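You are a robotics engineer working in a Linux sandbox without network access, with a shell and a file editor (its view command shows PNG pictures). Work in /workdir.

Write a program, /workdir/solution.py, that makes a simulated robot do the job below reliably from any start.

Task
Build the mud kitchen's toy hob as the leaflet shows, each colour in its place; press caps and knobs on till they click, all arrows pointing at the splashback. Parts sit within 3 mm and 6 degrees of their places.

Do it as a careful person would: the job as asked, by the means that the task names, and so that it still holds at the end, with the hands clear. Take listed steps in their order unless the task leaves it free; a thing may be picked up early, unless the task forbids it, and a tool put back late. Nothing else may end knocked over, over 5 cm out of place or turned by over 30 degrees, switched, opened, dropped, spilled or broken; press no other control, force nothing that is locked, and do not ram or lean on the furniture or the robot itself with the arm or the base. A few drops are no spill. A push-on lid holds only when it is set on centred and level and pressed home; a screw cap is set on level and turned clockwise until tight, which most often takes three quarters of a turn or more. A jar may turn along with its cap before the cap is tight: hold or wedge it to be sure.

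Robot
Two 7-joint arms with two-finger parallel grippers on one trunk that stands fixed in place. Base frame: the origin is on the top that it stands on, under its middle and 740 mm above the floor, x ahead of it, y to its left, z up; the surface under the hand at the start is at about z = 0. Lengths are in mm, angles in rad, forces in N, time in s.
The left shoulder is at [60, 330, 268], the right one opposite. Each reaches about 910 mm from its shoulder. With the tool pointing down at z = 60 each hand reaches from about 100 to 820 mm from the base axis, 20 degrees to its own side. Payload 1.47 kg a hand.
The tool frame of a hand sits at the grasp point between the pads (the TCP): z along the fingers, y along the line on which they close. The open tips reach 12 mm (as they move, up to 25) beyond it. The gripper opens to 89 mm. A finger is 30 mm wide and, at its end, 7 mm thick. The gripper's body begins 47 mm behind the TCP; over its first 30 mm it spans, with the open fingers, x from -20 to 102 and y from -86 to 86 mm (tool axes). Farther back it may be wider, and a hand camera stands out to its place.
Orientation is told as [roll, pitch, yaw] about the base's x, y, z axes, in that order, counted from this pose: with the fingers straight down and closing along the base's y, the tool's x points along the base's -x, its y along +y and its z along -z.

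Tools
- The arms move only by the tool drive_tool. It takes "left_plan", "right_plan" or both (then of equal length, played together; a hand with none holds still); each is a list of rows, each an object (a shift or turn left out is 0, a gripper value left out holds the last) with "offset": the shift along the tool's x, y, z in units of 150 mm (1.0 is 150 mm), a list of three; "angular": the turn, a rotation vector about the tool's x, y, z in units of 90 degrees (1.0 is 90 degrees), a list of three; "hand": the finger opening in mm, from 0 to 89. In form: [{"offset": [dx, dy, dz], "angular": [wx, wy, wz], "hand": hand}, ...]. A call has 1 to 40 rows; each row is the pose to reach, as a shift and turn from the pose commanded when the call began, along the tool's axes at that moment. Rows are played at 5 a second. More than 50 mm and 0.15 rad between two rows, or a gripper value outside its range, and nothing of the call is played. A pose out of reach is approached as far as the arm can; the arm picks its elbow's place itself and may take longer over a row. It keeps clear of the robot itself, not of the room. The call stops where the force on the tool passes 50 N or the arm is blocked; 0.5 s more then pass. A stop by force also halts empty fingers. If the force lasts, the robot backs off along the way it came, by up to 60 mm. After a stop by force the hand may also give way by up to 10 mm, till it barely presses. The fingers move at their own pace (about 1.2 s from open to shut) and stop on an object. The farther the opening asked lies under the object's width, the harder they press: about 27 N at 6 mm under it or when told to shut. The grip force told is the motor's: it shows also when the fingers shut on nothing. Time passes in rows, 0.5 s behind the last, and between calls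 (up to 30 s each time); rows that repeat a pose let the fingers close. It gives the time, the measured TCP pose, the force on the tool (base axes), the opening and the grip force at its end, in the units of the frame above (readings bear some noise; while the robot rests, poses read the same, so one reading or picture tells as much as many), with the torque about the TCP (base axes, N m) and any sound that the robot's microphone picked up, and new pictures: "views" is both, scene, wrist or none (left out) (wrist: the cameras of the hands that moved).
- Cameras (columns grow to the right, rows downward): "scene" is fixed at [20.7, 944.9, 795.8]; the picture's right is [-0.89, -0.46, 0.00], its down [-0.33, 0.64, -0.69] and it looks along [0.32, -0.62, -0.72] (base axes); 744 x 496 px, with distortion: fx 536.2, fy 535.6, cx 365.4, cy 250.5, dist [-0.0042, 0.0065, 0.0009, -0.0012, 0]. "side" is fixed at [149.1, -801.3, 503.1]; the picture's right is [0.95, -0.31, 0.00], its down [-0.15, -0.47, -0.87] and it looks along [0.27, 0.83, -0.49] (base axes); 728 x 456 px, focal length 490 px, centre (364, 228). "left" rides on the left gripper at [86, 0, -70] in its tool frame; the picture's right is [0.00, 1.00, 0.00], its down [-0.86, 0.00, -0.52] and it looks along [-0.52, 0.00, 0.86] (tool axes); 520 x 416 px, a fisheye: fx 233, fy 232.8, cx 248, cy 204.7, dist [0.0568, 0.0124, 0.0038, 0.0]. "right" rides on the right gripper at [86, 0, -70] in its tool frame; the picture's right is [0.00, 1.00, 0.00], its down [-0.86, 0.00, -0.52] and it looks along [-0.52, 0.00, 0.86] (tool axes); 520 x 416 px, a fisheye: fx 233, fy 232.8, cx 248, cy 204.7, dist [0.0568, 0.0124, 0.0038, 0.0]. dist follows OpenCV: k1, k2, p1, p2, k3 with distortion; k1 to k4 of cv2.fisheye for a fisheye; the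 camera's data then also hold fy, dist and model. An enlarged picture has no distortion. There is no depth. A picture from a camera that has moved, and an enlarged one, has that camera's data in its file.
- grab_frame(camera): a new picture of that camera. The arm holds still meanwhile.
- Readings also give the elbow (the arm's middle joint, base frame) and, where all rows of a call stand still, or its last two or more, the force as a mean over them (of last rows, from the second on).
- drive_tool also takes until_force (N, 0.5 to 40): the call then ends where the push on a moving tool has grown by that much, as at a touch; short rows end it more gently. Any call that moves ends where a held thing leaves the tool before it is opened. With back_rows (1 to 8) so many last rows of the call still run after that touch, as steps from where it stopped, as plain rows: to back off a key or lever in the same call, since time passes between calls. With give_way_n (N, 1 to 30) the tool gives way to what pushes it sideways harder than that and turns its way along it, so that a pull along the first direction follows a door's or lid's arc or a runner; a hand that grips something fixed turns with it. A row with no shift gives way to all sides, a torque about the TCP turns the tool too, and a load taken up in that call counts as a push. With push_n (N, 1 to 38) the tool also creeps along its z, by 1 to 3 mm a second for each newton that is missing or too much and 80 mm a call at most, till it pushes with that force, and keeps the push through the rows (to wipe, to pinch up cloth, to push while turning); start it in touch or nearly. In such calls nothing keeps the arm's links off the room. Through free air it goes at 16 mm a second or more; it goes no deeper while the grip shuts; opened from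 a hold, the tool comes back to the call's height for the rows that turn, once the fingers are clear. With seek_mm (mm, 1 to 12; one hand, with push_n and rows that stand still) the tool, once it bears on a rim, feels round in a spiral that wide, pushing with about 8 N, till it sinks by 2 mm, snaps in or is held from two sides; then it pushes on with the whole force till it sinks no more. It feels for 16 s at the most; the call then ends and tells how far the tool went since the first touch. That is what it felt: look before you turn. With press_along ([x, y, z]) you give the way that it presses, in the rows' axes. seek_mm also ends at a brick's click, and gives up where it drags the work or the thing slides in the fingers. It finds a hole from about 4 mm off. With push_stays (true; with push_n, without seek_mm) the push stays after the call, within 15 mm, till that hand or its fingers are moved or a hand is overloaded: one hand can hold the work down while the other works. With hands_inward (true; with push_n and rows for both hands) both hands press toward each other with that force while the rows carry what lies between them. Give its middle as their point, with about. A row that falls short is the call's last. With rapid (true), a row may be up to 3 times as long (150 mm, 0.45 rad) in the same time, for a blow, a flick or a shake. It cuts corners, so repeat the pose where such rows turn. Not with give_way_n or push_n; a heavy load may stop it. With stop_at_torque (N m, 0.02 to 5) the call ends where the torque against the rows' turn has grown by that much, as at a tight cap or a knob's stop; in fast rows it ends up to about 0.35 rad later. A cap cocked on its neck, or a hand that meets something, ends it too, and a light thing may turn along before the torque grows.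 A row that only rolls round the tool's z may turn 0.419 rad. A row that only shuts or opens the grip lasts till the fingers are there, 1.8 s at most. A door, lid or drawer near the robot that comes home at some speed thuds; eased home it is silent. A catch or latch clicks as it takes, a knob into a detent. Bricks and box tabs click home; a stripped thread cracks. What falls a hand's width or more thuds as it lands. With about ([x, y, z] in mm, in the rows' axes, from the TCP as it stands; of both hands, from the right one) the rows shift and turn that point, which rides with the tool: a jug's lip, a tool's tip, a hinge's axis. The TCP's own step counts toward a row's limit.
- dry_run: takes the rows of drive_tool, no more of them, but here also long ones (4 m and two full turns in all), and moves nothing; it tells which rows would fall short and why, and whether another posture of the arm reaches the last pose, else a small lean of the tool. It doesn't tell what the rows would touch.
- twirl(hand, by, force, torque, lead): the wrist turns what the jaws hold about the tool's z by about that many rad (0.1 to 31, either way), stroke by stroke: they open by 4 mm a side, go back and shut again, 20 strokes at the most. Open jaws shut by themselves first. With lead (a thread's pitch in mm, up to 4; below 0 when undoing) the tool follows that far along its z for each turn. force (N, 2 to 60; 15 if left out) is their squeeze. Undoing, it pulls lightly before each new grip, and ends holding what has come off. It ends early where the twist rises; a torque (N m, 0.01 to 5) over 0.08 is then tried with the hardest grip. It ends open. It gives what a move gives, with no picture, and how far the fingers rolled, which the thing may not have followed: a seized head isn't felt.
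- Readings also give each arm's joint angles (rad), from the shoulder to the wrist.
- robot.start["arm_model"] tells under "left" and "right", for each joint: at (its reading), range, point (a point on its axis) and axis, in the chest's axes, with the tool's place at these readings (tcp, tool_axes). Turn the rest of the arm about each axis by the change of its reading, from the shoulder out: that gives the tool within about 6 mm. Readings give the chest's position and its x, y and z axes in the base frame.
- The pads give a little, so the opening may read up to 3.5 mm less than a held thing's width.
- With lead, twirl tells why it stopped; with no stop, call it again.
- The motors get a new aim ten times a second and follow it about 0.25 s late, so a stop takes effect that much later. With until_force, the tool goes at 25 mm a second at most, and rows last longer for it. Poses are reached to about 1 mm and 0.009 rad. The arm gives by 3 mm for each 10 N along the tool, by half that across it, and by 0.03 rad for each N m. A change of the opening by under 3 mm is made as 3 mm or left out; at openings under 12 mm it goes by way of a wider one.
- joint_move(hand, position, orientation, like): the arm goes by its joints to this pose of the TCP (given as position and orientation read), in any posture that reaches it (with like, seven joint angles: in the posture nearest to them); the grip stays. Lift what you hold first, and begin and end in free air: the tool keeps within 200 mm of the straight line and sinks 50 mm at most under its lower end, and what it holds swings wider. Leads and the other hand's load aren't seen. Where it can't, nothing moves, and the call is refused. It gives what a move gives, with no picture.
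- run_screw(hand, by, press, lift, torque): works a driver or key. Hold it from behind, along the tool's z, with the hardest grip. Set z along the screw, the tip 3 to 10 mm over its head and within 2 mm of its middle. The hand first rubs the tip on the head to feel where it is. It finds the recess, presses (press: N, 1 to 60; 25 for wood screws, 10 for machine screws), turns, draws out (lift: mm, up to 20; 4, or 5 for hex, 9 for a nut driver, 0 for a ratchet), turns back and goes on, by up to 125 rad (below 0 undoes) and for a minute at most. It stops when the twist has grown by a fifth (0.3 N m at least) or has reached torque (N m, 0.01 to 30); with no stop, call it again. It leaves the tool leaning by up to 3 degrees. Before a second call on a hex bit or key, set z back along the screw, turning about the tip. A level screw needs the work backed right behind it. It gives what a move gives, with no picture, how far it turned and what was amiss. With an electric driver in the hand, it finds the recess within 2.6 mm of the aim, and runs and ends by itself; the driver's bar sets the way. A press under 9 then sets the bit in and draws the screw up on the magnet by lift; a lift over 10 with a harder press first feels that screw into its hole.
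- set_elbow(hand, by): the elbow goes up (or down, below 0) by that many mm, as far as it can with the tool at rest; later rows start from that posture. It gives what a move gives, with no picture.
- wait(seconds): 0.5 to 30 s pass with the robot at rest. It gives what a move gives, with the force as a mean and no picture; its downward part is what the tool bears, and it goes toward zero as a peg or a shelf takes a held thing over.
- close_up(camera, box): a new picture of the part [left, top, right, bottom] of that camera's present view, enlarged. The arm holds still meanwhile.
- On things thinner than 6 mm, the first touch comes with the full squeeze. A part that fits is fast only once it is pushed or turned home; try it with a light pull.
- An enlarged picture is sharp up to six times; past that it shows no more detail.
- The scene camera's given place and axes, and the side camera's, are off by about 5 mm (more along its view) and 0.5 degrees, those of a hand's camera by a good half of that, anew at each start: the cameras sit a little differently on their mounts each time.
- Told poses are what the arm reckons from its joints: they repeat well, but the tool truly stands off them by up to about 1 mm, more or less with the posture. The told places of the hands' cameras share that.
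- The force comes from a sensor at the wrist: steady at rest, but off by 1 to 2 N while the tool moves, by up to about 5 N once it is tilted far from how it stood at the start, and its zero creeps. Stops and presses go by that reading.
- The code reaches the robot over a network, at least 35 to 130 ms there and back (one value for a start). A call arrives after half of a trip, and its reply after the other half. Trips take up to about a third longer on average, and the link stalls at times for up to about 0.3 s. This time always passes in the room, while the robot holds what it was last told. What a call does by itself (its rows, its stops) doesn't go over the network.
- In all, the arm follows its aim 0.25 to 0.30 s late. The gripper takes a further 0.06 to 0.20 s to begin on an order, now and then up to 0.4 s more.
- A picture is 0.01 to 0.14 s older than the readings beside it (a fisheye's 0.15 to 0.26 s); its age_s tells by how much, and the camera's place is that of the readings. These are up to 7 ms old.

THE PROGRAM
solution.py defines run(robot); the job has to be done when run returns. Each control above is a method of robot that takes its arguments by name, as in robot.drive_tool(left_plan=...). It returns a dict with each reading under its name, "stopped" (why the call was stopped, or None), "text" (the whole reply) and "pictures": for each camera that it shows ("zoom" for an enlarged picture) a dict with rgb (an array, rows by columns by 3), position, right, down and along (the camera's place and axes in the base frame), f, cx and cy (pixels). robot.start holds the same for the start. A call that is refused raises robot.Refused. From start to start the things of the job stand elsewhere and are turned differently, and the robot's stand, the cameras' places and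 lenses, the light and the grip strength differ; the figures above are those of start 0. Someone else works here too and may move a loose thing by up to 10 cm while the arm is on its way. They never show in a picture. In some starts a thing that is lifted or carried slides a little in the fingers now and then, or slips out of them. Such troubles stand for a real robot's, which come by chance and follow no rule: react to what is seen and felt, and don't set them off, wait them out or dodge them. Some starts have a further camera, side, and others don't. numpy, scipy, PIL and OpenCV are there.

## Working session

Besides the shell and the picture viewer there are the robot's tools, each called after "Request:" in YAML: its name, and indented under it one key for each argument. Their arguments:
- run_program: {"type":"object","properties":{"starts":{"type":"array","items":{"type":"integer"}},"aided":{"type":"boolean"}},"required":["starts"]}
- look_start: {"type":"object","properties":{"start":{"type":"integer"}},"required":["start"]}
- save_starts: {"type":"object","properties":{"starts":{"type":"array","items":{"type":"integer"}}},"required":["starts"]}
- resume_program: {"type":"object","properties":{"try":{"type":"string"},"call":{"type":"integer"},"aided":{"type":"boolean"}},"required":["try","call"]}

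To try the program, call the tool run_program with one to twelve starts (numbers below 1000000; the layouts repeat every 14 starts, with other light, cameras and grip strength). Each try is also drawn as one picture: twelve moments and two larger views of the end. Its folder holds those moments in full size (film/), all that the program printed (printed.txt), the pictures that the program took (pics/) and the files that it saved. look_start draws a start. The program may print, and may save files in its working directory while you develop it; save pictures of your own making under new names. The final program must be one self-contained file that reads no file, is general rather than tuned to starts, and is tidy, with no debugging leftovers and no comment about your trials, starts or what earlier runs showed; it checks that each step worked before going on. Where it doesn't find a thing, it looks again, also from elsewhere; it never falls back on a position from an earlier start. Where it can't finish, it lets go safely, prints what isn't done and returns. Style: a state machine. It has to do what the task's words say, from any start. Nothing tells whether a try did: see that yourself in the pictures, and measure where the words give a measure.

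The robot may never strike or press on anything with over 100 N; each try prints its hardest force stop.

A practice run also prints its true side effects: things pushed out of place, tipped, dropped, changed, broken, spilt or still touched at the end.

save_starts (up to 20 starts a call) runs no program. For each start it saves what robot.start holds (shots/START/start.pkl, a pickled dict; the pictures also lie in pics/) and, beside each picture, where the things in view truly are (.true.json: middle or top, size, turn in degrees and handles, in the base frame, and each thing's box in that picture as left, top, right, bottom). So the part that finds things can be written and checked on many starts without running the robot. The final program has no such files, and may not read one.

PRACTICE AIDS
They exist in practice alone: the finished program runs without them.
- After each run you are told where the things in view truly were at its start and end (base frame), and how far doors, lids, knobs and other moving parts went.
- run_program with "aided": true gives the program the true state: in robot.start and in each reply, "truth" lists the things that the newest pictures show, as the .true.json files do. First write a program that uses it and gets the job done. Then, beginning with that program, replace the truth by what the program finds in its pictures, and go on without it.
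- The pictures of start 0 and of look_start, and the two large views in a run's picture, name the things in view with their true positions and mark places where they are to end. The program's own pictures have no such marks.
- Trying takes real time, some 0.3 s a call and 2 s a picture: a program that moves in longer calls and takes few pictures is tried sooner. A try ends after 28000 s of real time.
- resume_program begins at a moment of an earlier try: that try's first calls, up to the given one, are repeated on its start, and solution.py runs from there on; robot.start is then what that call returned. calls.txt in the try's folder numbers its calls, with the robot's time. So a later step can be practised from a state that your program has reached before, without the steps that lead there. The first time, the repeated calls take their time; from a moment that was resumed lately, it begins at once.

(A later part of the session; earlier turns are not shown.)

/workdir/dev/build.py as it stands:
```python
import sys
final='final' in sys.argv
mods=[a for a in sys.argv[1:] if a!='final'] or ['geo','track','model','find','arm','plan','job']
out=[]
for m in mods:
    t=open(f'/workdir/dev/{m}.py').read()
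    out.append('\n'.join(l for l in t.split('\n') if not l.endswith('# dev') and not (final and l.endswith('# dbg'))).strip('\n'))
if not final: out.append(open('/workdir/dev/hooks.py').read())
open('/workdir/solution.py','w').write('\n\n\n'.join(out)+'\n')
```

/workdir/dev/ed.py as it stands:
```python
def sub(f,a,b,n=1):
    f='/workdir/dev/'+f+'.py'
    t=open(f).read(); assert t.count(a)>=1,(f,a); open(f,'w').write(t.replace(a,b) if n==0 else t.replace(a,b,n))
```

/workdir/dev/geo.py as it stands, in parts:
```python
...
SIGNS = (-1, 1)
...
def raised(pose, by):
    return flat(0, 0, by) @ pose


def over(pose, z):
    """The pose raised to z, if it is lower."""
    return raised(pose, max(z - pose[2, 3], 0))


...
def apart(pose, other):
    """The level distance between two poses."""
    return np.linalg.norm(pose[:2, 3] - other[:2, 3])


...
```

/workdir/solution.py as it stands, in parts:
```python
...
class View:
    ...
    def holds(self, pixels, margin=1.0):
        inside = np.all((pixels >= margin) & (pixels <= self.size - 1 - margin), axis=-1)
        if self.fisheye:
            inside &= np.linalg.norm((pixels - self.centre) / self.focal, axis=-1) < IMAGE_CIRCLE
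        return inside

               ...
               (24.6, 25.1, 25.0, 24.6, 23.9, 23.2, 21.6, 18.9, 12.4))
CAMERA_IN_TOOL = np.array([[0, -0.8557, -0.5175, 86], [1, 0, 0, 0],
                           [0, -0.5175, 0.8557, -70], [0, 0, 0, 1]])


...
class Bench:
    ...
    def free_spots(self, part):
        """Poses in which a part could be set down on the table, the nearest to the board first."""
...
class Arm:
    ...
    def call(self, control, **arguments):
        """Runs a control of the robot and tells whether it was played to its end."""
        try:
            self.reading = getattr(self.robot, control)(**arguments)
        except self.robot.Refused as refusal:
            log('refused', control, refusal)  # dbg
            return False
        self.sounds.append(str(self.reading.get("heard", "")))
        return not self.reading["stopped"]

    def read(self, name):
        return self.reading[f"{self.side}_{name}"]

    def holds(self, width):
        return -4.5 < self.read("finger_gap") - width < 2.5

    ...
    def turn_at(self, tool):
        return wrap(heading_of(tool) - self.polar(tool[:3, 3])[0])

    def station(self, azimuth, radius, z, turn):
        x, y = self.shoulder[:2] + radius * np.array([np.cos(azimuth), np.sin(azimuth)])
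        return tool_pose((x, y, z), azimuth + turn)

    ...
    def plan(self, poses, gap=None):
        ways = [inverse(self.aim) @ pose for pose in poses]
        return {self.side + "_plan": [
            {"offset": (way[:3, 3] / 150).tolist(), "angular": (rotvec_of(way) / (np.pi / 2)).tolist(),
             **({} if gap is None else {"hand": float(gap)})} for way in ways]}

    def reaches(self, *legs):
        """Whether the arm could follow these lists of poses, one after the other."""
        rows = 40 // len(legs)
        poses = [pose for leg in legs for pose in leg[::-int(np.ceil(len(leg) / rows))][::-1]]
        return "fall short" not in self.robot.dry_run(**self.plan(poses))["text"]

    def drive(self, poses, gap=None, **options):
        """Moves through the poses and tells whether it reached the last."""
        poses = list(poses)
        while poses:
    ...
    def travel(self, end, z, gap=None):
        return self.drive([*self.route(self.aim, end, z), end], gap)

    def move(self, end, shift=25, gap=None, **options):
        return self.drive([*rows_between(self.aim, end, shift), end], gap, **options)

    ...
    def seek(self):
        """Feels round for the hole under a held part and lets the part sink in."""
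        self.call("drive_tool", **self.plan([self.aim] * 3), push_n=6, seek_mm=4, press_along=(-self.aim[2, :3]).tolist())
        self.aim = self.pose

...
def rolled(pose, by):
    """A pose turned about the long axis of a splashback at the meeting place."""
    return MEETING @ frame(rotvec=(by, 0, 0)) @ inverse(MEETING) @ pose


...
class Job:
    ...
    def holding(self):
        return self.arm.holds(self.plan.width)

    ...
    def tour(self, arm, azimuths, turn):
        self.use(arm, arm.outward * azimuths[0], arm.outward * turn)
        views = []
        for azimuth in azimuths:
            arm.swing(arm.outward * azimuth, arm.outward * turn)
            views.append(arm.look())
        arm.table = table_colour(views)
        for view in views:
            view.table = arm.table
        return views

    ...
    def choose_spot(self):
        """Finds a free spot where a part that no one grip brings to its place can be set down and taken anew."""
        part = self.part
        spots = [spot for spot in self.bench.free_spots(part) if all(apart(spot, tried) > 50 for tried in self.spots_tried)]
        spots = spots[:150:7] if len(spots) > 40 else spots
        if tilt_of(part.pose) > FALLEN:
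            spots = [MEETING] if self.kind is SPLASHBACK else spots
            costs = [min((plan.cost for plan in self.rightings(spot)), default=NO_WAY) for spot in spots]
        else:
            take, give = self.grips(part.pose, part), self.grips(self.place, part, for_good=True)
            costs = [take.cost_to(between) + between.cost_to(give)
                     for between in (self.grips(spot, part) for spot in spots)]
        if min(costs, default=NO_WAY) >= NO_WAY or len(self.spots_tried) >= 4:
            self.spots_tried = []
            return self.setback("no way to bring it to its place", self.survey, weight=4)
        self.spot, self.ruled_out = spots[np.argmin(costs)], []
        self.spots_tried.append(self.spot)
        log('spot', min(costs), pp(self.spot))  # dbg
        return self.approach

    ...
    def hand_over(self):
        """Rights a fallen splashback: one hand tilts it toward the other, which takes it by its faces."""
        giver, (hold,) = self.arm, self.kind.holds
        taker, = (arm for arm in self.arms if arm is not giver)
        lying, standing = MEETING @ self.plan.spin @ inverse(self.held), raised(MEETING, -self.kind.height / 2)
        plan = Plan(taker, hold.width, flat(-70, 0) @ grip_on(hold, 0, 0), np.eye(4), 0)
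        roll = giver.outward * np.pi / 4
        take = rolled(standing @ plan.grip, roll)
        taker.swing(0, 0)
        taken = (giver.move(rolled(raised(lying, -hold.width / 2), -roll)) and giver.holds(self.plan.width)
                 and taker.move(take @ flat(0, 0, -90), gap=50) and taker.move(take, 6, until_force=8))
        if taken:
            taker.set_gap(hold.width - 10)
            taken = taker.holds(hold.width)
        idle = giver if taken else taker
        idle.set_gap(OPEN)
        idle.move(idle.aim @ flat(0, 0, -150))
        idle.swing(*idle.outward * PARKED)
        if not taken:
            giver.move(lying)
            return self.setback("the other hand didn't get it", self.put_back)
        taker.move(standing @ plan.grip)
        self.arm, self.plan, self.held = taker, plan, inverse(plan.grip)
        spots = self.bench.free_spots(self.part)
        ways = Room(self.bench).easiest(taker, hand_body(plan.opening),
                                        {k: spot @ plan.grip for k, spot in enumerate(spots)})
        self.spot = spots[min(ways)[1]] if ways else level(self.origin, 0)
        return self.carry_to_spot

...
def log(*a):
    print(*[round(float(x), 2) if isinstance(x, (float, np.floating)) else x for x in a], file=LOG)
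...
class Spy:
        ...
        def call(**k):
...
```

```bash
cd /workdir && cat dev/geo.py dev/track.py
```

```text
from collections import Counter
from dataclasses import dataclass, replace
from functools import cached_property
from itertools import product

import cv2
import numpy as np
from scipy import ndimage
from scipy.optimize import linear_sum_assignment
from scipy.spatial import ConvexHull, cKDTree
from scipy.spatial.transform import Rotation

SIGNS = (-1, 1)


# ---------------------------------------------------------------- poses

def frame(position=(0, 0, 0), rotvec=(0, 0, 0)):
    pose = np.eye(4)
    pose[:3, :3] = Rotation.from_rotvec(np.array(rotvec, float)).as_matrix()
    pose[:3, 3] = position
    return pose


def flat(x, y, z=0.0, yaw=0.0):
    return frame((x, y, z), (0, 0, yaw))


def inverse(pose):
    return np.linalg.inv(pose)


def carry(pose, points):
    return np.asarray(points, float) @ pose[:3, :3].T + pose[:3, 3]


def yaw_of(pose):
    return np.arctan2(pose[1, 0], pose[0, 0])


def rotvec_of(pose):
    return Rotation.from_matrix(pose[:3, :3]).as_rotvec()


def raised(pose, by):
    return flat(0, 0, by) @ pose


def over(pose, z):
    """The pose raised to z, if it is lower."""
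    return raised(pose, max(z - pose[2, 3], 0))


def level(pose, z):
    return flat(*pose[:2, 3], z, yaw_of(pose))


def tilt_of(pose):
    return np.arccos(np.clip(pose[2, 2], -1, 1))


def apart(pose, other):
    """The level distance between two poses."""
    return np.linalg.norm(pose[:2, 3] - other[:2, 3])


def wrap(angle, period=2 * np.pi):
    return (angle + period / 2) % period - period / 2


def unit(vectors):
    return vectors / np.maximum(np.linalg.norm(vectors, axis=-1, keepdims=True), 1e-9)


# ---------------------------------------------------------------- shapes

class Solid:
    """A convex piece of one paint. A sunk one (a hole) shows through the face above it."""

    def __init__(self, paint, points, sunk=0.0):
        self.paint, self.points, self.sunk = paint, np.array(points, float), sunk
        hull = ConvexHull(self.points)
        self.planes = np.unique(hull.equations.round(5), axis=0)
        self.middle = self.points.mean(0)
        self.radius = np.linalg.norm(self.points - self.middle, axis=1).max()
        face, corner = np.nonzero(hull.neighbors > np.arange(len(hull.neighbors))[:, None])
        self.triangles = self.points[hull.simplices[hull.equations[:, 2] > -0.9]]
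        self.edges = hull.simplices[face[:, None], (corner[:, None] + [1, 2]) % 3]
        self.beside = hull.equations[face], hull.equations[hull.neighbors[face, corner]]

    def moved(self, pose):
        return Solid(self.paint, carry(pose, self.points), self.sunk)

    @cached_property
    def skin(self):
        """Points spread over all faces but the bottom."""
        spacing = np.clip(self.radius / 20, 3, 10)
        steps = int(2 * self.radius / spacing) + 2
        shares = np.array([(a, b, steps - a - b) for a in range(steps + 1)
                           for b in range(steps + 1 - a)]) / steps
        points = np.concatenate([self.points, (shares @ self.triangles).reshape(-1, 3)])
        return points[np.unique((points / spacing).round(), axis=0, return_index=True)[1]]

    def distance(self, points):
        """How far the nearest of the points lies outside, at least."""
        return (points @ self.planes[:, :3].T + self.planes[:, 3]).max(1).min(initial=np.inf)

    def hit(self, eye, rays):
        """How far each ray runs till it meets the solid, and the normal of the face there."""
        depth, normal = np.full(len(rays), np.inf), np.zeros((len(rays), 3))
        to_middle = self.middle - eye
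        near = np.nonzero(to_middle @ to_middle - (rays @ to_middle) ** 2 < self.radius ** 2)[0]
        if len(near):
            slope = rays[near] @ self.planes[:, :3].T
            slope[np.abs(slope) < 1e-9] = 1e-9
            run = -(self.planes[:, :3] @ eye + self.planes[:, 3]) / slope
            entries = np.where(slope < 0, run, -np.inf)
            enter, leave = entries.max(1), np.where(slope > 0, run, np.inf).min(1)
            depth[near] = np.where((enter < leave) & (enter > 0), enter - self.sunk, np.inf)
            normal[near] = self.planes[entries.argmax(1), :3]
        return depth, normal

    def outline(self, eye, spacing):
        """Points on the contour as seen from eye, and its direction and the way outward at each."""
        first, second = (planes[:, :3] @ eye + planes[:, 3] > 0 for planes in self.beside)
        ends = self.points[self.edges[first != second]]
        if not len(ends):
            return [np.zeros((0, 3))] * 3
        along = ends[:, 1] - ends[:, 0]
        seen = np.linalg.norm(unit(ends[:, 1] - eye) - unit(ends[:, 0] - eye), axis=1)
        bounds = np.concatenate([[0], np.cumsum(seen)])
        marks = np.arange(min(spacing, bounds[-1]) / 2, bounds[-1], spacing)
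        edge = np.searchsorted(bounds, marks, side="right") - 1
        points = ends[edge, 0] + along[edge] * ((marks - bounds[edge]) / seen[edge])[:, None]
        outward = unit(np.cross(along[edge], points - eye))
        outward *= np.sign(np.sum(outward * (points - self.middle), 1))[:, None]
        return points, unit(along[edge]), outward


def block(paint, xs, ys, zs, sunk=0.0):
    return Solid(paint, list(product(xs, ys, zs)), sunk)


def rounded(paint, xs, ys, zs, radius):
    """A block with rounded edges."""
    middle, half = np.mean([xs, ys, zs], 1), np.ptp([xs, ys, zs], axis=1) / 2 - radius
    corner = half + radius * unit(np.array(list(product((0, 1), repeat=3))[1:]))
    return Solid(paint, np.concatenate([middle + signs * corner for signs in product(SIGNS, repeat=3)]))


def turned(paint, profile, x=0.0, y=0.0, sunk=0.0, sides=32):
    """A solid of revolution from (radius, height) pairs."""
    angles = np.arange(sides) * 2 * np.pi / sides
    return Solid(paint, [(x + r * np.cos(a), y + r * np.sin(a), z)
                         for r, z in profile for a in angles], sunk)


class Body:
    """Solids that move as one."""

    def __init__(self, solids, pose):
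        self.solids, self.pose = solids, pose

    @property
    def place(self):
        return self.pose[:3, 3]

    @cached_property
    def extent(self):
        return max(np.linalg.norm(solid.points[:, :2], axis=1).max() for solid in self.solids)

    @property
    def corners(self):
        return carry(self.pose, np.concatenate([solid.points for solid in self.solids]))

    @property
    def bottom(self):
        return self.corners[:, 2].min()

    @property
    def middle(self):
        return (self.corners.min(0) + self.corners.max(0)) / 2

    @property
    def skin(self):
        return carry(self.pose, np.concatenate([solid.skin for solid in self.solids if not solid.sunk]))
from geo import *  # dev
# ---------------------------------------------------------------- pictures

PAINTS = {
    "table": (108, 105, 108), "wood": (200, 168, 130), "copper": (160, 95, 58),
    "steel": (140, 135, 138), "hole": (70, 50, 35), "black": (42, 40, 42),
    "white": (200, 194, 194), "teal": (35, 110, 110), "oak": (140, 95, 60),
    "red": (165, 45, 40), "blue": (40, 70, 140), "yellow": (190, 145, 30),
    "green": (55, 120, 60), "robot": (0, 0, 0),
}
PAINT_INDEX = {name: index for index, name in enumerate(PAINTS)}
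PAINT_COLOURS = np.array(list(PAINTS.values()), float)
SHADE = 0.6             # how much light an upright face gets
CLOSE_IN = (5, 2.5, 1.2, 0.8)   # how far, round by round, edges are looked for beside a contour
IMAGE_CIRCLE = 1.12     # in focal lengths, where a fisheye's picture ends


def first_hit(bodies, eye, points):
    """Index of the body (-1: none), of its paint, and the light on it, in the direction of each point."""
    rays = unit(points - eye)
    depth = np.full(len(rays), np.inf)
    owner = np.full(len(rays), -1)
    paint = np.full(len(rays), PAINT_INDEX["table"])
    upward = np.ones(len(rays))
    for index, body in enumerate(bodies):
        local_eye, local_rays = carry(inverse(body.pose), eye), rays @ body.pose[:3, :3]
        for solid in body.solids:
            run, normal = solid.hit(local_eye, local_rays)
            nearer = run < depth
            depth[nearer], owner[nearer] = run[nearer], index
            paint[nearer], upward[nearer] = PAINT_INDEX[solid.paint], normal[nearer] @ body.pose[2, :3]
    return owner, paint, np.interp(upward, (0, 0.7), (SHADE, 1))


def tone(colours, table):
    """Lightness and chroma (its angle is the hue) against the table's colour. What is burnt out has no chroma."""
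    colours = np.asarray(colours, np.float32)
    ratio = np.log((colours + 8) / (np.asarray(table, np.float32) + 8))
    chroma = ratio @ np.exp(2j * np.pi / 3 * np.arange(3)).astype(np.complex64)
    return ratio.mean(-1), chroma * (colours.min(-1) < 225)


def likeness(paint, lightness, chroma):
    """From 0 to 1, how much a tone looks like the paint."""
    if paint == "black":
        return np.clip((-lightness - 0.15) / 0.5, 0, 1) * (np.abs(chroma) < 0.5)
    if paint == "white":
        return np.clip((lightness - 0.15) / 0.3, 0, 1) * (np.abs(chroma) < 0.25)
    ratio = chroma / tone(PAINTS[paint], PAINTS["table"])[1]
    return np.exp(-(np.log(np.abs(ratio) + 1e-6) / 1.0) ** 4 - (np.angle(ratio) / 0.4) ** 4)


class View:
    """A picture of a hand camera, whose frame is right, down, along."""

    def __init__(self, picture, mount=None, hand=(), table=PAINTS["table"]):
        self.rgb = np.asarray(picture["rgb"], np.float32)
        self.told = frame(picture["position"])
        axes = np.column_stack([picture[name] for name in ("right", "down", "along")])
        self.told[:3, :3] = Rotation.from_matrix(axes).as_matrix()
        self.pose = self.told if mount is None else self.told @ mount
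        self.hand, self.table = list(hand), table
        self.focal = np.array([picture["f"], picture.get("fy", picture["f"])])
        self.centre = np.array([picture["cx"], picture["cy"]]) - 0.5
        self.size = np.array(self.rgb.shape[1::-1])
        self.fisheye = picture.get("model") == "fisheye"
        self.dist = picture.get("dist")

    @property
    def eye(self):
        return self.pose[:3, 3]

    def spread(self, angle):
        """How far from the picture's centre, in focal lengths, a ray at this angle shows."""
        if self.fisheye:
            return angle * np.polyval([*self.dist[::-1], 1.0], angle ** 2)
        return np.tan(angle)

    def project(self, points, pose=None):
        local = carry(inverse(self.pose if pose is None else pose), points)
        across = np.maximum(np.hypot(local[..., 0], local[..., 1]), 1e-9)
        spread = self.spread(np.minimum(np.arctan2(across, local[..., 2]), 1.5))
        return local[..., :2] * (spread / across)[..., None] * self.focal + self.centre

    def rays(self, pixels):
        plane = (pixels - self.centre) / self.focal
        angles = np.linspace(0, 1.5, 300)
        angle = np.interp(np.linalg.norm(plane, axis=-1), self.spread(angles), angles)[..., None]
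        return np.concatenate([unit(plane) * np.sin(angle), np.cos(angle)], -1) @ self.pose[:3, :3].T

    def holds(self, pixels, margin=1.0):
        inside = np.all((pixels >= margin) & (pixels <= self.size - 1 - margin), axis=-1)
        if self.fisheye:
            inside &= np.linalg.norm((pixels - self.centre) / self.focal, axis=-1) < IMAGE_CIRCLE
        return inside

    @cached_property
    def grid(self):
        return np.stack(np.meshgrid(*(np.arange(1.5, size, 4) for size in self.size)), -1)

    @cached_property
    def free(self):
        """On the grid, what the hand doesn't hide."""
        hidden = first_hit(self.hand, self.eye, self.eye + self.rays(self.grid).reshape(-1, 3))[0] >= 0
        return self.holds(self.grid) & ~ndimage.binary_dilation(hidden.reshape(self.grid.shape[:2]), iterations=2)

    def shows(self, pixels):
        """From 0 to 1 for a grid of pixels, whether they lie in the picture and off the hand."""
        return sample(self.free.astype(np.float32), (pixels - 1.5) / 4, cv2.BORDER_CONSTANT)

    @cached_property
    def backdrop(self):
        """The table's colour as this picture is exposed."""
        colours = sample(self.rgb, self.grid)[self.free & (self.rays(self.grid)[..., 2] < -0.6)]
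        lightness, chroma = tone(colours, self.table)
        alike = colours[(np.abs(chroma) < 0.15) & (np.abs(lightness) < 0.6)]
        return np.median(alike, 0) if len(alike) > 50 else self.table


def sample(image, pixels, border=cv2.BORDER_REPLICATE):
    pixels = np.asarray(pixels, np.float32)
    return cv2.remap(image, pixels[..., 0], pixels[..., 1], cv2.INTER_LINEAR, borderMode=border)


# ---------------------------------------------------------------- fitting shapes to pictures

class Edges:
    """The contour points of a body that a view shows, each paired with an edge in the picture."""

    def __init__(self, view, body, others, reach):
        self.view = view
        eye = carry(inverse(body.pose), view.eye)
        spacing = (3.0 if view.fisheye else 6.0) / view.focal[0]
        pieces = [solid.outline(eye, spacing) for solid in body.solids]
        local, along, outward = (np.concatenate(column) for column in zip(*pieces))
        paint = np.repeat([PAINT_INDEX[solid.paint] for solid in body.solids],
                          [len(piece[0]) for piece in pieces])
        points = carry(body.pose, local)
        along, outward = along @ body.pose[:3, :3].T, outward @ body.pose[:3, :3].T
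        pixel_size = np.linalg.norm(points - view.eye, axis=1)[:, None] / view.focal[0]
        nudge = outward * np.maximum(1.5 * pixel_size, 0.6)
        keep = np.nonzero(view.holds(view.project(points), 4))[0]
        probes = np.concatenate([(points + times * nudge)[keep] for times in (-1, 1, 2.5)])
        owner, shown, light = first_hit([body, *others, *view.hand], view.eye, probes)
        inside, outside, farther = shown.reshape(3, -1)
        colours = (PAINT_COLOURS[shown] * light[:, None]).reshape(3, -1, 3)
        change = colours[1] - colours[0]
        clear = ((owner[:len(keep)] == 0) & (inside == paint[keep]) & (outside != inside)
                 & (outside == farther) & (outside != PAINT_INDEX["robot"])
                 & (np.linalg.norm(change, axis=1) > 25))
        keep = keep[clear]
        self.local, self.pixel_size = local[keep], pixel_size[keep, 0]
        points = points[keep]
        self.pixels = view.project(points)
        tangent = unit(view.project(points + 0.1 * along[keep]) - self.pixels)
        self.normal = tangent[:, ::-1] * [1, -1]
        away = view.project(points + 0.1 * outward[keep]) - self.pixels
        self.normal *= np.sign(np.sum(self.normal * away, 1))[:, None]
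        self.offset, self.strength = np.zeros(len(keep)), np.zeros(len(keep))
        if len(keep):
            self.search(tangent, change[clear], reach)
        self.noise = np.hypot(0.15, 0.5 * self.pixel_size)
        self.weights = (self.strength > 0.08) / self.noise ** 2

    def search(self, tangent, change, reach):
        """Looks across the contour for the step in colour that its two paints should make."""
        half = 20
        step = np.maximum(reach / self.pixel_size, 2.0) / half
        across = np.arange(-half, half + 1) * step[:, None]
        width = np.maximum(step, 0.8)[:, None]
        gauge = change - 0.75 * change.mean(1, keepdims=True)
        gauge /= np.sum(gauge * change, 1, keepdims=True)
        response = np.zeros(across.shape)
        for sideways in (-1.2, 0.0, 1.2):
            for sign in SIGNS:
                pixels = ((self.pixels + sideways * tangent)[:, None]
                          + (across + sign * width)[..., None] * self.normal[:, None])
                response += sign * np.einsum("nsc,nc->ns", sample(self.view.rgb, pixels), gauge) / 3
        response = ndimage.gaussian_filter1d(response, 1.0, axis=1)
        nearness = np.exp(-0.5 * (np.arange(-half, half + 1) / half) ** 2)
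        peaks = (response[:, 1:-1] >= response[:, :-2]) & (response[:, 1:-1] > response[:, 2:])
        best = np.argmax(np.where(peaks, (response * nearness)[:, 1:-1], -1), axis=1) + 1
        rows = np.arange(len(best))
        before, at, after = (response[rows, best + k] for k in (-1, 0, 1))
        between = np.clip(0.5 * (after - before) / np.maximum(2 * at - before - after, 1e-6), -1, 1)
        self.offset = (best - half + between) * step
        self.strength = np.where(peaks[rows, best - 1], at, 0.0)

    def misses(self, pose, camera=None):
        """In mm, how far the picture's edges lie outside the contour of the body at pose."""
        moved = self.view.project(carry(pose, self.local), camera) - self.pixels
        return (self.offset - np.sum(moved * self.normal, 1)) * self.pixel_size

    def agree(self, pose):
        return (self.weights > 0) & (np.abs(self.misses(pose)) < 0.3 + 1.5 * self.noise)


def robust_solve(residuals, start, sigmas, weights, tolerance):
    """Least squares that ignores residuals far beyond tolerance; sigmas hold the answer near 0."""
    free = np.nonzero(sigmas)[0]
    base = residuals(start)
    slopes = np.column_stack([(residuals(start + step) - base) / 0.001
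                              for step in np.diag(sigmas)[free] * 0.001])
    scaled = start[free] / sigmas[free]
    base = base - slopes @ scaled
    for scale in np.geomspace(4, 1, 8) * tolerance:
        trust = weights / (1 + ((base + slopes @ scaled) / scale) ** 2) ** 2
        normal = slopes.T @ (slopes * trust[:, None]) + np.eye(len(free))
        scaled = np.linalg.solve(normal, -slopes.T @ (trust * base))
    answer = np.zeros(len(sigmas))
    answer[free] = scaled * sigmas[free]
    return answer


def fit(body, views, others, sigmas, reaches, axes=None):
    """Moves a body onto its edges in the views and tells what share of its contour they bear out.

    sigmas say how freely it may shift along and turn about the given axes (else its own).
    """
    axes = body.pose if axes is None else axes
    rest = inverse(axes) @ body.pose
    sigmas, change, found = np.array(sigmas, float), np.zeros(6), []

    def moved(by):
        return axes @ frame(by[:3], by[3:]) @ rest

    for reach in reaches:
        found = [Edges(view, body, others, reach) for view in views]
        if not any(len(edges.local) for edges in found):
            return 0.0
        change = robust_solve(lambda by: np.concatenate([edges.misses(moved(by)) for edges in found]),
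                              change, sigmas, np.concatenate([edges.weights for edges in found]),
                              max(reach / 2, 0.6))
        body.pose = moved(change)
    agree = np.concatenate([edges.agree(body.pose) for edges in found])
    return agree.sum() / (len(agree) + 5)


def refit(body, views, others, near, far, axes=None, reaches=CLOSE_IN):
    """Fits with the near sigmas, and where that leaves doubt also searches wider with the far ones."""
    start = body.pose
    rating = fit(body, views, others, near, reaches, axes)
    if rating < 0.75:
        trial = Body(body.solids, start)
        better = fit(trial, views, others, far, (14, 9, *CLOSE_IN), axes)
        if better > rating + 0.18:
            body.pose, rating = trial.pose, better
    return rating
```

```bash
cd /workdir && python3 dev/build.py final && wc solution.py && awk 'length>120{print FNR": "length}' solution.py | tr '\n' ' ' && python3 - <<'E'
import ast,re,collections
src=open('/workdir/solution.py').read(); t=ast.parse(src)
names=set()
for n in ast.walk(t):
    if isinstance(n,(ast.FunctionDef,ast.ClassDef)): names.add(n.name)
    if isinstance(n,ast.Name) and isinstance(n.ctx,ast.Store): names.add(n.id)
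    if isinstance(n,ast.Attribute) and isinstance(n.ctx,ast.Store): names.add(n.attr)
    if isinstance(n,ast.alias): names.add(n.asname or n.name)
    if isinstance(n,ast.arg): names.add(n.arg)
w=collections.Counter(re.findall(r'\w+',src))
print('\nonce:',[n for n in names if w[n]<2])
for f in ast.walk(t):
    if isinstance(f,ast.FunctionDef):
        st={n.id for n in ast.walk(f) if isinstance(n,ast.Name) and isinstance(n.ctx,ast.Store)}|{a.arg for a in f.args.args}
        ld={n.id for n in ast.walk(f) if isinstance(n,ast.Name) and isinstance(n.ctx,ast.Load)}
        if st-ld-{'_','self'}: print(f.name,st-ld-{'_','self'})
E
```

```text
 1848 10395 88750 solution.py
1049: 122 1542: 124 1652: 136 
once: ['CAMERA_IN_TOOL']
```

```bash
cd /workdir/dev && python3 - <<'E'
from ed import sub
t=open('geo.py').read()
open('geo.py','w').write('''"""Builds the mud kitchen's toy hob in the leaflet's order: rings, caps, pan supports, splashback, panel, collars, knobs.

The hand cameras find the board and the parts by fitting their shapes to the pictures. Each part is looked at
before it is taken, in the fingers and in its place; it is lowered by touch, and caps and knobs are pressed till
they click. What has been moved or has slipped out is looked for again, and righted if it has fallen over.

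Poses are 4 x 4 matrices in the base frame; lengths are in mm and angles in rad.
"""
'''.replace('''Builds the mud kitchen's toy hob in the leaflet's order: rings, caps, pan supports, splashback, panel, collars, knobs.''','''Builds the toy hob in the leaflet's order: rings, caps, pan supports, splashback, panel, collars, knobs.''')+t)
sub('model','''CAMERA_IN_TOOL = np.array([[0, -0.8557, -0.5175, 86], [1, 0, 0, 0],
                           [0, -0.5175, 0.8557, -70], [0, 0, 0, 1]])
''','''CAMERA_IN_TOOL = np.array([[0, -0.8557, -0.5175, 86], [1, 0, 0, 0], [0, -0.5175, 0.8557, -70], [0, 0, 0, 1]])  # dev
''')
sub('track','def holds(self, pixels','def contains(self, pixels'); sub('track','self.holds(self.grid)','self.contains(self.grid)'); sub('track','view.holds(','view.contains(')
sub('arm','''    def holds(self, width):
''','''    def feels(self, width):
        """Whether the fingers have stopped on something that wide."""
''')
sub('job','.holds(self.plan.width)','.feels(self.plan.width)',0); sub('job','taker.holds(','taker.feels(')
sub('arm','''        self.call("drive_tool", **self.plan([self.aim] * 3), push_n=6, seek_mm=4, press_along=(-self.aim[2, :3]).tolist())
''','''        downward = (-self.aim[2, :3]).tolist()
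        self.call("drive_tool", **self.plan([self.aim] * 3), push_n=6, seek_mm=4, press_along=downward)
''')
sub('arm','''        return "fall short" not in self.robot.dry_run(**self.plan(poses))["text"]
''','''        try:
            return "fall short" not in self.robot.dry_run(**self.plan(poses))["text"]
        except self.robot.Refused:
            return False
''')
sub('arm','''        except self.robot.Refused as refusal:
            log('refused', control, refusal)  # dbg
''','''        except self.robot.Refused:
            log('refused', control, sys.exc_info()[1])  # dbg
''')
sub('job','''        spots = [spot for spot in self.bench.free_spots(part) if all(apart(spot, tried) > 50 for tried in self.spots_tried)]
''','''        spots = [spot for spot in self.bench.free_spots(part)
                 if all(apart(spot, tried) > 50 for tried in self.spots_tried)]
''')
sub('job','''        views = []
        for turn in SIGNS:
            arm.travel(arm.station(azimuth, np.clip(radius, 300, 550), 230, np.clip(arm.turn_at(arm.aim), -1.5, 1.5) + 0.8 * turn), 230)
''','''        views = []
        for way in SIGNS:
            turn = np.clip(arm.turn_at(arm.aim), -1.5, 1.5) + 0.8 * way
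            arm.travel(arm.station(azimuth, np.clip(radius, 300, 550), 230, turn), 230)
''')
sub('job','''        taken = (giver.move(rolled(raised(lying, -hold.width / 2), -roll)) and giver.feels(self.plan.width)
''','''        taken = (giver.move(rolled(raised(lying, -hold.width / 2), -roll)) and self.holding()
''')
E
cd .. && python3 dev/build.py final && awk 'length>120{print FNR": "length}' solution.py; python3 -c "import solution" ; grep -n "\.holds" solution.py | cut -c1-110; python3 dev/build.py; rm -rf __pycache__ log.txt
```

```text
1230:        for hold in kind.holds:
1272:    for hold, first, second in product(part.kind.holds, TUMBLE_LEANS, TUMBLE_LEANS):
1803:        giver, (hold,) = self.arm, self.kind.holds
```

Request:
run_program:
  starts: [2002,2003,2004,2005,2006,2007,2008]

```text
start 2002: the program ran to its end; ended at 1040 s after 693 calls; force stops 0; side effects: none; picture: runs/039_start2002/film.png
truly, at the start (base frame, mm): toy hob board middle [398.0, 143.0, 33.0], turned -89.0 degrees; red burner ring middle [515.0, -74.0, 7.0], turned -99.0 degrees; blue burner ring middle [587.0, 360.0, 7.0], turned 123.0 degrees; yellow burner ring middle [316.0, 686.0, 7.0], turned 176.0 degrees; green burner ring middle [258.0, -141.0, 7.0], turned 122.0 degrees; black pan support middle [450.0, 485.0, 24.0], turned -91.0 degrees; black pan support middle [403.0, -193.0, 24.0], turned -91.0 degrees; white knob panel middle [391.0, 583.0, 6.0], turned 1.0 degrees; red knob collar middle [195.0, -345.0, 4.0], turned -157.0 degrees; blue knob collar middle [92.0, 432.0, 4.0], turned 141.0 degrees; yellow knob collar middle [225.0, 445.0, 4.0], turned 143.0 degrees; green knob collar middle [123.0, -59.0, 4.0], turned 145.0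 degrees; teal splashback middle [454.0, -337.0, 41.0], turned 17.0 degrees; black burner cap middle [208.0, 237.0, 7.0], turned -101.0 degrees; black burner cap middle [209.0, 42.0, 7.0], turned -87.0 degrees; black burner cap middle [310.0, -57.0, 7.0], turned -96.0 degrees
truly, at the end (base frame, mm): toy hob board middle [398.0, 143.0, 33.0], turned -89.0 degrees; red burner ring middle [365.0, 221.0, 41.0], turned -57.0 degrees; blue burner ring middle [457.0, 223.0, 41.0], turned 101.0 degrees; yellow burner ring middle [461.0, 67.0, 41.0], turned 89.0 degrees; green burner ring middle [369.0, 64.0, 41.0], turned 126.0 degrees; black pan support middle [411.0, 221.0, 49.0], turned 91.0 degrees; black pan support middle [415.0, 65.0, 49.0], turned -88.0 degrees; white knob panel middle [285.0, 140.0, 40.0], turned -89.0 degrees; red knob collar middle [283.0, 249.0, 50.0], turned -158.0 degrees; blue knob collar middle [283.0, 176.0, 50.0], turned 66.0 degrees; yellow knob collar middle [286.0, 104.0, 50.0], turned 108.0 degrees; green knob collar middle [288.0, 33.0, 50.0], turned -148.0 degrees; teal splashback middle [527.0, 146.0, 55.0], turned 91.0 degrees; black burner cap middle [365.0, 221.0, 56.0], turned -116.0 degrees; black burner cap middle [369.0, 64.0, 56.0], turned -115.0 degrees; black burner cap middle [461.0, 67.0, 54.0], turned -34.0 degrees
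The hob is built.

start 2003: the program ran to its end; ended at 1359 s after 853 calls; force stops 0; side effects: none; picture: runs/039_start2003/film.png
truly, at the start (base frame, mm): toy hob board middle [343.0, -144.0, 33.0], turned 91.0 degrees; red burner ring middle [564.0, -315.0, 7.0], turned -145.0 degrees; blue burner ring middle [539.0, -26.0, 7.0], turned 11.0 degrees; yellow burner ring middle [528.0, 114.0, 7.0], turned -89.0 degrees; green burner ring middle [587.0, -440.0, 7.0], turned -47.0 degrees; black pan support middle [431.0, 225.0, 24.0], turned -91.0 degrees; black pan support middle [443.0, -501.0, 24.0], turned -88.0 degrees; white knob panel middle [471.0, 333.0, 6.0], turned 4.0 degrees; red knob collar middle [235.0, -444.0, 4.0], turned -160.0 degrees; blue knob collar middle [273.0, 264.0, 4.0], turned -167.0 degrees; yellow knob collar middle [85.0, -51.0, 4.0], turned 20.0 degrees; green knob collar middle [140.0, -276.0, 4.0], turned 1.0 degrees; teal splashback middle [445.0, -625.0, 41.0], turned -11.0 degrees; black burner cap middle [269.0, 105.0, 7.0], turned -126.0 degrees; black burner cap middle [74.0, -248.0, 7.0], turned -71.0 degrees; black burner cap middle [402.0, -387.0, 7.0], turned -71.0 degrees
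truly, at the end (base frame, mm): toy hob board middle [343.0, -144.0, 33.0], turned 91.0 degrees; red burner ring middle [376.0, -221.0, 41.0], turned -128.0 degrees; blue burner ring middle [284.0, -223.0, 41.0], turned -24.0 degrees; yellow burner ring middle [281.0, -68.0, 41.0], turned -104.0 degrees; green burner ring middle [373.0, -65.0, 41.0], turned -5.0 degrees; black pan support middle [327.0, -67.0, 49.0], turned -89.0 degrees; black pan support middle [330.0, -222.0, 49.0], turned 91.0 degrees; white knob panel middle [456.0, -142.0, 40.0], turned -89.0 degrees; red knob collar middle [458.0, -250.0, 50.0], turned -123.0 degrees; blue knob collar middle [457.0, -178.0, 50.0], turned 122.0 degrees; yellow knob collar middle [456.0, -106.0, 50.0], turned 48.0 degrees; green knob collar middle [455.0, -34.0, 50.0], turned -58.0 degrees; teal splashback middle [215.0, -147.0, 55.0], turned 91.0 degrees; black burner cap middle [281.0, -67.0, 56.0], turned -135.0 degrees; black burner cap middle [284.0, -223.0, 56.0], turned -132.0 degrees; black burner cap middle [375.0, -221.0, 56.0], turned 9.0 degrees
yellow ring: it slipped out of the fingers
pan support: the grip has gone slack
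pan support: it slipped out of the fingers
The hob is built.

start 2004: the program ran to its end; ended at 1226 s after 823 calls; force stops 0; side effects: none; picture: runs/039_start2004/film.png
truly, at the start (base frame, mm): toy hob board middle [391.0, -35.0, 33.0], turned -89.0 degrees; red burner ring middle [76.0, -135.0, 7.0], turned -50.0 degrees; blue burner ring middle [338.0, 252.0, 7.0], turned 176.0 degrees; yellow burner ring middle [517.0, 176.0, 7.0], turned -85.0 degrees; green burner ring middle [458.0, -264.0, 7.0], turned 94.0 degrees; black pan support middle [552.0, 307.0, 24.0], turned 71.0 degrees; black pan support middle [540.0, -394.0, 24.0], turned -95.0 degrees; white knob panel middle [382.0, 471.0, 6.0], turned 0.0 degrees; red knob collar middle [154.0, -558.0, 4.0], turned -35.0 degrees; blue knob collar middle [159.0, -6.0, 4.0], turned -172.0 degrees; yellow knob collar middle [174.0, 149.0, 4.0], turned -1.0 degrees; green knob collar middle [265.0, -411.0, 4.0], turned 127.0 degrees; teal splashback middle [483.0, -514.0, 41.0], turned -12.0 degrees; black burner cap middle [265.0, 171.0, 7.0], turned -78.0 degrees; black burner cap middle [296.0, -252.0, 7.0], turned -38.0 degrees; black burner cap middle [385.0, -334.0, 7.0], turned 153.0 degrees
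truly, at the end (base frame, mm): toy hob board middle [391.0, -35.0, 33.0], turned -89.0 degrees; red burner ring middle [359.0, 43.0, 41.0], turned -70.0 degrees; blue burner ring middle [451.0, 45.0, 41.0], turned 154.0 degrees; yellow burner ring middle [454.0, -112.0, 41.0], turned -54.0 degrees; green burner ring middle [361.0, -113.0, 41.0], turned 72.0 degrees; black pan support middle [405.0, 43.0, 49.0], turned -89.0 degrees; black pan support middle [408.0, -112.0, 49.0], turned -89.0 degrees; white knob panel middle [278.0, -37.0, 40.0], turned -89.0 degrees; red knob collar middle [276.0, 72.0, 50.0], turned 12.0 degrees; blue knob collar middle [277.0, 0.0, 50.0], turned 136.0 degrees; yellow knob collar middle [279.0, -73.0, 50.0], turned 60.0 degrees; green knob collar middle [280.0, -144.0, 50.0], turned 159.0 degrees; teal splashback middle [520.0, -32.0, 55.0], turned -89.0 degrees; black burner cap middle [359.0, 43.0, 56.0], turned -96.0 degrees; black burner cap middle [361.0, -113.0, 56.0], turned -71.0 degrees; black burner cap middle [453.0, -112.0, 56.0], turned -170.0 degrees
red ring: the fingers didn't get round it
red ring: the fingers didn't get round it
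red ring: not where it was seen
knob: it lies otherwise than it was seen
The hob is built.

start 2005: the program ran to its end; ended at 969 s after 689 calls; force stops 0; side effects: none; picture: runs/039_start2005/film.png
truly, at the start (base frame, mm): toy hob board middle [404.0, 152.0, 33.0], turned -90.0 degrees; red burner ring middle [595.0, -69.0, 7.0], turned -101.0 degrees; blue burner ring middle [434.0, 357.0, 7.0], turned -83.0 degrees; yellow burner ring middle [565.0, 362.0, 7.0], turned -89.0 degrees; green burner ring middle [437.0, -87.0, 7.0], turned -128.0 degrees; black pan support middle [479.0, 487.0, 24.0], turned -82.0 degrees; black pan support middle [461.0, -212.0, 24.0], turned -84.0 degrees; white knob panel middle [360.0, 646.0, 6.0], turned 170.0 degrees; red knob collar middle [112.0, -185.0, 4.0], turned 46.0 degrees; blue knob collar middle [89.0, 217.0, 4.0], turned -52.0 degrees; yellow knob collar middle [166.0, 324.0, 4.0], turned -50.0 degrees; green knob collar middle [211.0, 127.0, 4.0], turned -179.0 degrees; teal splashback middle [327.0, -318.0, 41.0], turned 5.0 degrees; black burner cap middle [240.0, 374.0, 7.0], turned 179.0 degrees; black burner cap middle [206.0, -23.0, 7.0], turned 90.0 degrees; black burner cap middle [366.0, -96.0, 7.0], turned 177.0 degrees
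truly, at the end (base frame, mm): toy hob board middle [404.0, 152.0, 33.0], turned -90.0 degrees; red burner ring middle [374.0, 230.0, 41.0], turned -37.0 degrees; blue burner ring middle [466.0, 230.0, 41.0], turned -176.0 degrees; yellow burner ring middle [466.0, 74.0, 41.0], turned -165.0 degrees; green burner ring middle [373.0, 74.0, 41.0], turned -136.0 degrees; black pan support middle [420.0, 230.0, 49.0], turned 90.0 degrees; black pan support middle [420.0, 74.0, 49.0], turned -90.0 degrees; white knob panel middle [292.0, 151.0, 40.0], turned 90.0 degrees; red knob collar middle [292.0, 260.0, 50.0], turned -39.0 degrees; blue knob collar middle [291.0, 188.0, 50.0], turned 17.0 degrees; yellow knob collar middle [292.0, 116.0, 50.0], turned -66.0 degrees; green knob collar middle [291.0, 44.0, 50.0], turned -175.0 degrees; teal splashback middle [533.0, 152.0, 55.0], turned 90.0 degrees; black burner cap middle [373.0, 230.0, 54.0], turned 148.0 degrees; black burner cap middle [373.0, 74.0, 54.0], turned 121.0 degrees; black burner cap middle [465.0, 74.0, 54.0], turned -163.0 degrees
The hob is built.

start 2006: the program ran to its end; ended at 1453 s after 880 calls; force stops 0; side effects: none; picture: runs/039_start2006/film.png
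truly, at the start (base frame, mm): toy hob board middle [333.0, -9.0, 33.0], turned -89.0 degrees; red burner ring middle [470.0, -222.0, 7.0], turned -90.0 degrees; blue burner ring middle [361.0, 232.0, 7.0], turned -78.0 degrees; yellow burner ring middle [441.0, 222.0, 7.0], turned -95.0 degrees; green burner ring middle [353.0, -233.0, 7.0], turned -90.0 degrees; black pan support middle [425.0, 340.0, 24.0], turned -87.0 degrees; black pan support middle [400.0, -335.0, 24.0], turned -89.0 degrees; white knob panel middle [256.0, 406.0, 6.0], turned -93.0 degrees; red knob collar middle [161.0, -358.0, 4.0], turned 15.0 degrees; blue knob collar middle [400.0, 513.0, 4.0], turned -78.0 degrees; yellow knob collar middle [102.0, 118.0, 4.0], turned -59.0 degrees; green knob collar middle [412.0, -518.0, 4.0], turned -146.0 degrees; teal splashback middle [335.0, -445.0, 41.0], turned 0.0 degrees; black burner cap middle [229.0, 208.0, 7.0], turned 131.0 degrees; black burner cap middle [149.0, -131.0, 7.0], turned -172.0 degrees; black burner cap middle [281.0, -215.0, 7.0], turned -94.0 degrees
truly, at the end (base frame, mm): toy hob board middle [334.0, -9.0, 33.0], turned -89.0 degrees; red burner ring middle [301.0, 69.0, 41.0], turned -89.0 degrees; blue burner ring middle [394.0, 70.0, 41.0], turned -86.0 degrees; yellow burner ring middle [396.0, -86.0, 41.0], turned -88.0 degrees; green burner ring middle [304.0, -87.0, 41.0], turned -68.0 degrees; black pan support middle [348.0, 70.0, 49.0], turned -89.0 degrees; black pan support middle [350.0, -87.0, 49.0], turned -89.0 degrees; white knob panel middle [221.0, -11.0, 40.0], turned 91.0 degrees; red knob collar middle [219.0, 98.0, 50.0], turned 42.0 degrees; blue knob collar middle [220.0, 25.0, 50.0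], turned -103.0 degrees; yellow knob collar middle [221.0, -47.0, 50.0], turned 25.0 degrees; green knob collar middle [222.0, -118.0, 50.0], turned -112.0 degrees; teal splashback middle [463.0, -7.0, 55.0], turned 91.0 degrees; black burner cap middle [302.0, 68.0, 56.0], turned 86.0 degrees; black burner cap middle [304.0, -87.0, 54.0], turned -132.0 degrees; black burner cap middle [396.0, -86.0, 56.0], turned -126.0 degrees
pan support: it slipped out of the fingers
knob panel: it slipped out of the fingers
The hob is built.

start 2007: the program ran to its end; ended at 2045 s after 1040 calls; force stops 0; side effects: none; picture: runs/039_start2007/film.png
truly, at the start (base frame, mm): toy hob board middle [356.0, 208.0, 33.0], turned -91.0 degrees; red burner ring middle [475.0, -20.0, 7.0], turned 93.0 degrees; blue burner ring middle [146.0, 235.0, 7.0], turned -99.0 degrees; yellow burner ring middle [408.0, 440.0, 7.0], turned -78.0 degrees; green burner ring middle [134.0, 85.0, 7.0], turned 97.0 degrees; black pan support middle [413.0, 580.0, 24.0], turned -88.0 degrees; black pan support middle [496.0, -154.0, 24.0], turned -73.0 degrees; white knob panel middle [220.0, 721.0, 6.0], turned 7.0 degrees; red knob collar middle [136.0, -21.0, 4.0], turned -91.0 degrees; blue knob collar middle [100.0, 621.0, 4.0], turned 180.0 degrees; yellow knob collar middle [43.0, 471.0, 4.0], turned -112.0 degrees; green knob collar middle [181.0, -191.0, 4.0], turned 53.0 degrees; teal splashback middle [379.0, -292.0, 41.0], turned -6.0 degrees; black burner cap middle [229.0, 446.0, 7.0], turned 54.0 degrees; black burner cap middle [248.0, -24.0, 7.0], turned -41.0 degrees; black burner cap middle [403.0, -9.0, 7.0], turned -24.0 degrees
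truly, at the end (base frame, mm): toy hob board middle [354.0, 207.0, 33.0], turned -91.0 degrees; red burner ring middle [325.0, 286.0, 41.0], turned 124.0 degrees; blue burner ring middle [417.0, 284.0, 41.0], turned -35.0 degrees; yellow burner ring middle [415.0, 128.0, 41.0], turned -121.0 degrees; green burner ring middle [323.0, 130.0, 41.0], turned 143.0 degrees; black pan support middle [371.0, 285.0, 49.0], turned -91.0 degrees; black pan support middle [368.0, 129.0, 49.0], turned -91.0 degrees; white knob panel middle [242.0, 209.0, 40.0], turned -91.0 degrees; red knob collar middle [244.0, 318.0, 50.0], turned -74.0 degrees; blue knob collar middle [242.0, 246.0, 50.0], turned 103.0 degrees; yellow knob collar middle [241.0, 173.0, 50.0], turned 131.0 degrees; green knob collar middle [240.0, 102.0, 50.0], turned 4.0 degrees; teal splashback middle [484.0, 205.0, 55.0], turned 89.0 degrees; black burner cap middle [325.0, 286.0, 54.0], turned 1.0 degrees; black burner cap middle [323.0, 130.0, 56.0], turned -25.0 degrees; black burner cap middle [414.0, 128.0, 54.0], turned 5.0 degrees
pan support: it slipped out of the fingers
knob: the fingers didn't get round it
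knob: not where it was seen
knob: it slipped out of the fingers
knob: no way to bring it to its place
knob: no way to bring it to its place
knob: no way to bring it to its place
Not done: 1 x knob not on.

start 2008: the program ran to its end; ended at 493 s after 259 calls; force stops 0; side effects: none; picture: runs/039_start2008/film.png
truly, at the start (base frame, mm): toy hob board middle [381.0, -245.0, 33.0], turned -88.0 degrees; red burner ring middle [520.0, -481.0, 7.0], turned -103.0 degrees; blue burner ring middle [21.0, -87.0, 7.0], turned -78.0 degrees; yellow burner ring middle [93.0, -190.0, 7.0], turned 114.0 degrees; green burner ring middle [428.0, -463.0, 7.0], turned -79.0 degrees; black pan support middle [444.0, 85.0, 24.0], turned -100.0 degrees; black pan support middle [464.0, -600.0, 24.0], turned -91.0 degrees; white knob panel middle [578.0, 232.0, 6.0], turned 178.0 degrees; red knob collar middle [187.0, -688.0, 4.0], turned -120.0 degrees; blue knob collar middle [291.0, 175.0, 4.0], turned 29.0 degrees; yellow knob collar middle [254.0, 47.0, 4.0], turned -93.0 degrees; green knob collar middle [174.0, -513.0, 4.0], turned -32.0 degrees; teal splashback middle [436.0, -725.0, 41.0], turned 1.0 degrees; black burner cap middle [244.0, -26.0, 7.0], turned -138.0 degrees; black burner cap middle [151.0, -409.0, 7.0], turned -98.0 degrees; black burner cap middle [340.0, -473.0, 7.0], turned -104.0 degrees
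truly, at the end (base frame, mm): toy hob board middle [381.0, -245.0, 33.0], turned -88.0 degrees; red burner ring middle [462.0, -546.0, 7.0], turned -102.0 degrees; blue burner ring middle [21.0, -87.0, 7.0], turned -78.0 degrees; yellow burner ring middle [93.0, -190.0, 7.0], turned 114.0 degrees; green burner ring middle [428.0, -463.0, 7.0], turned -79.0 degrees; black pan support middle [444.0, 85.0, 24.0], turned -100.0 degrees; black pan support middle [464.0, -600.0, 24.0], turned -91.0 degrees; white knob panel middle [578.0, 232.0, 6.0], turned 178.0 degrees; red knob collar middle [187.0, -688.0, 4.0], turned -120.0 degrees; blue knob collar middle [291.0, 175.0, 4.0], turned 29.0 degrees; yellow knob collar middle [254.0, 47.0, 4.0], turned -93.0 degrees; green knob collar middle [174.0, -513.0, 4.0], turned -32.0 degrees; teal splashback middle [436.0, -725.0, 41.0], turned 1.0 degrees; black burner cap middle [244.0, -26.0, 7.0], turned -138.0 degrees; black burner cap middle [151.0, -409.0, 7.0], turned -98.0 degrees; black burner cap middle [340.0, -473.0, 7.0], turned -104.0 degrees
red ring: the fingers didn't get round it
red ring: not where it was seen
red ring: no way to bring it to its place
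red ring: no way to bring it to its place
red ring: no way to bring it to its place
Not done: 1 x red ring not on; 1 x blue ring not on; 1 x yellow ring not on; 1 x green ring not on; 4 x cap not on; 2 x pan support not on; 1 x splashback not on; 1 x knob panel not on; 1 x red collar not on; 1 x blue collar not on; 1 x yellow collar not on; 1 x green collar not on; 4 x knob not on.
```

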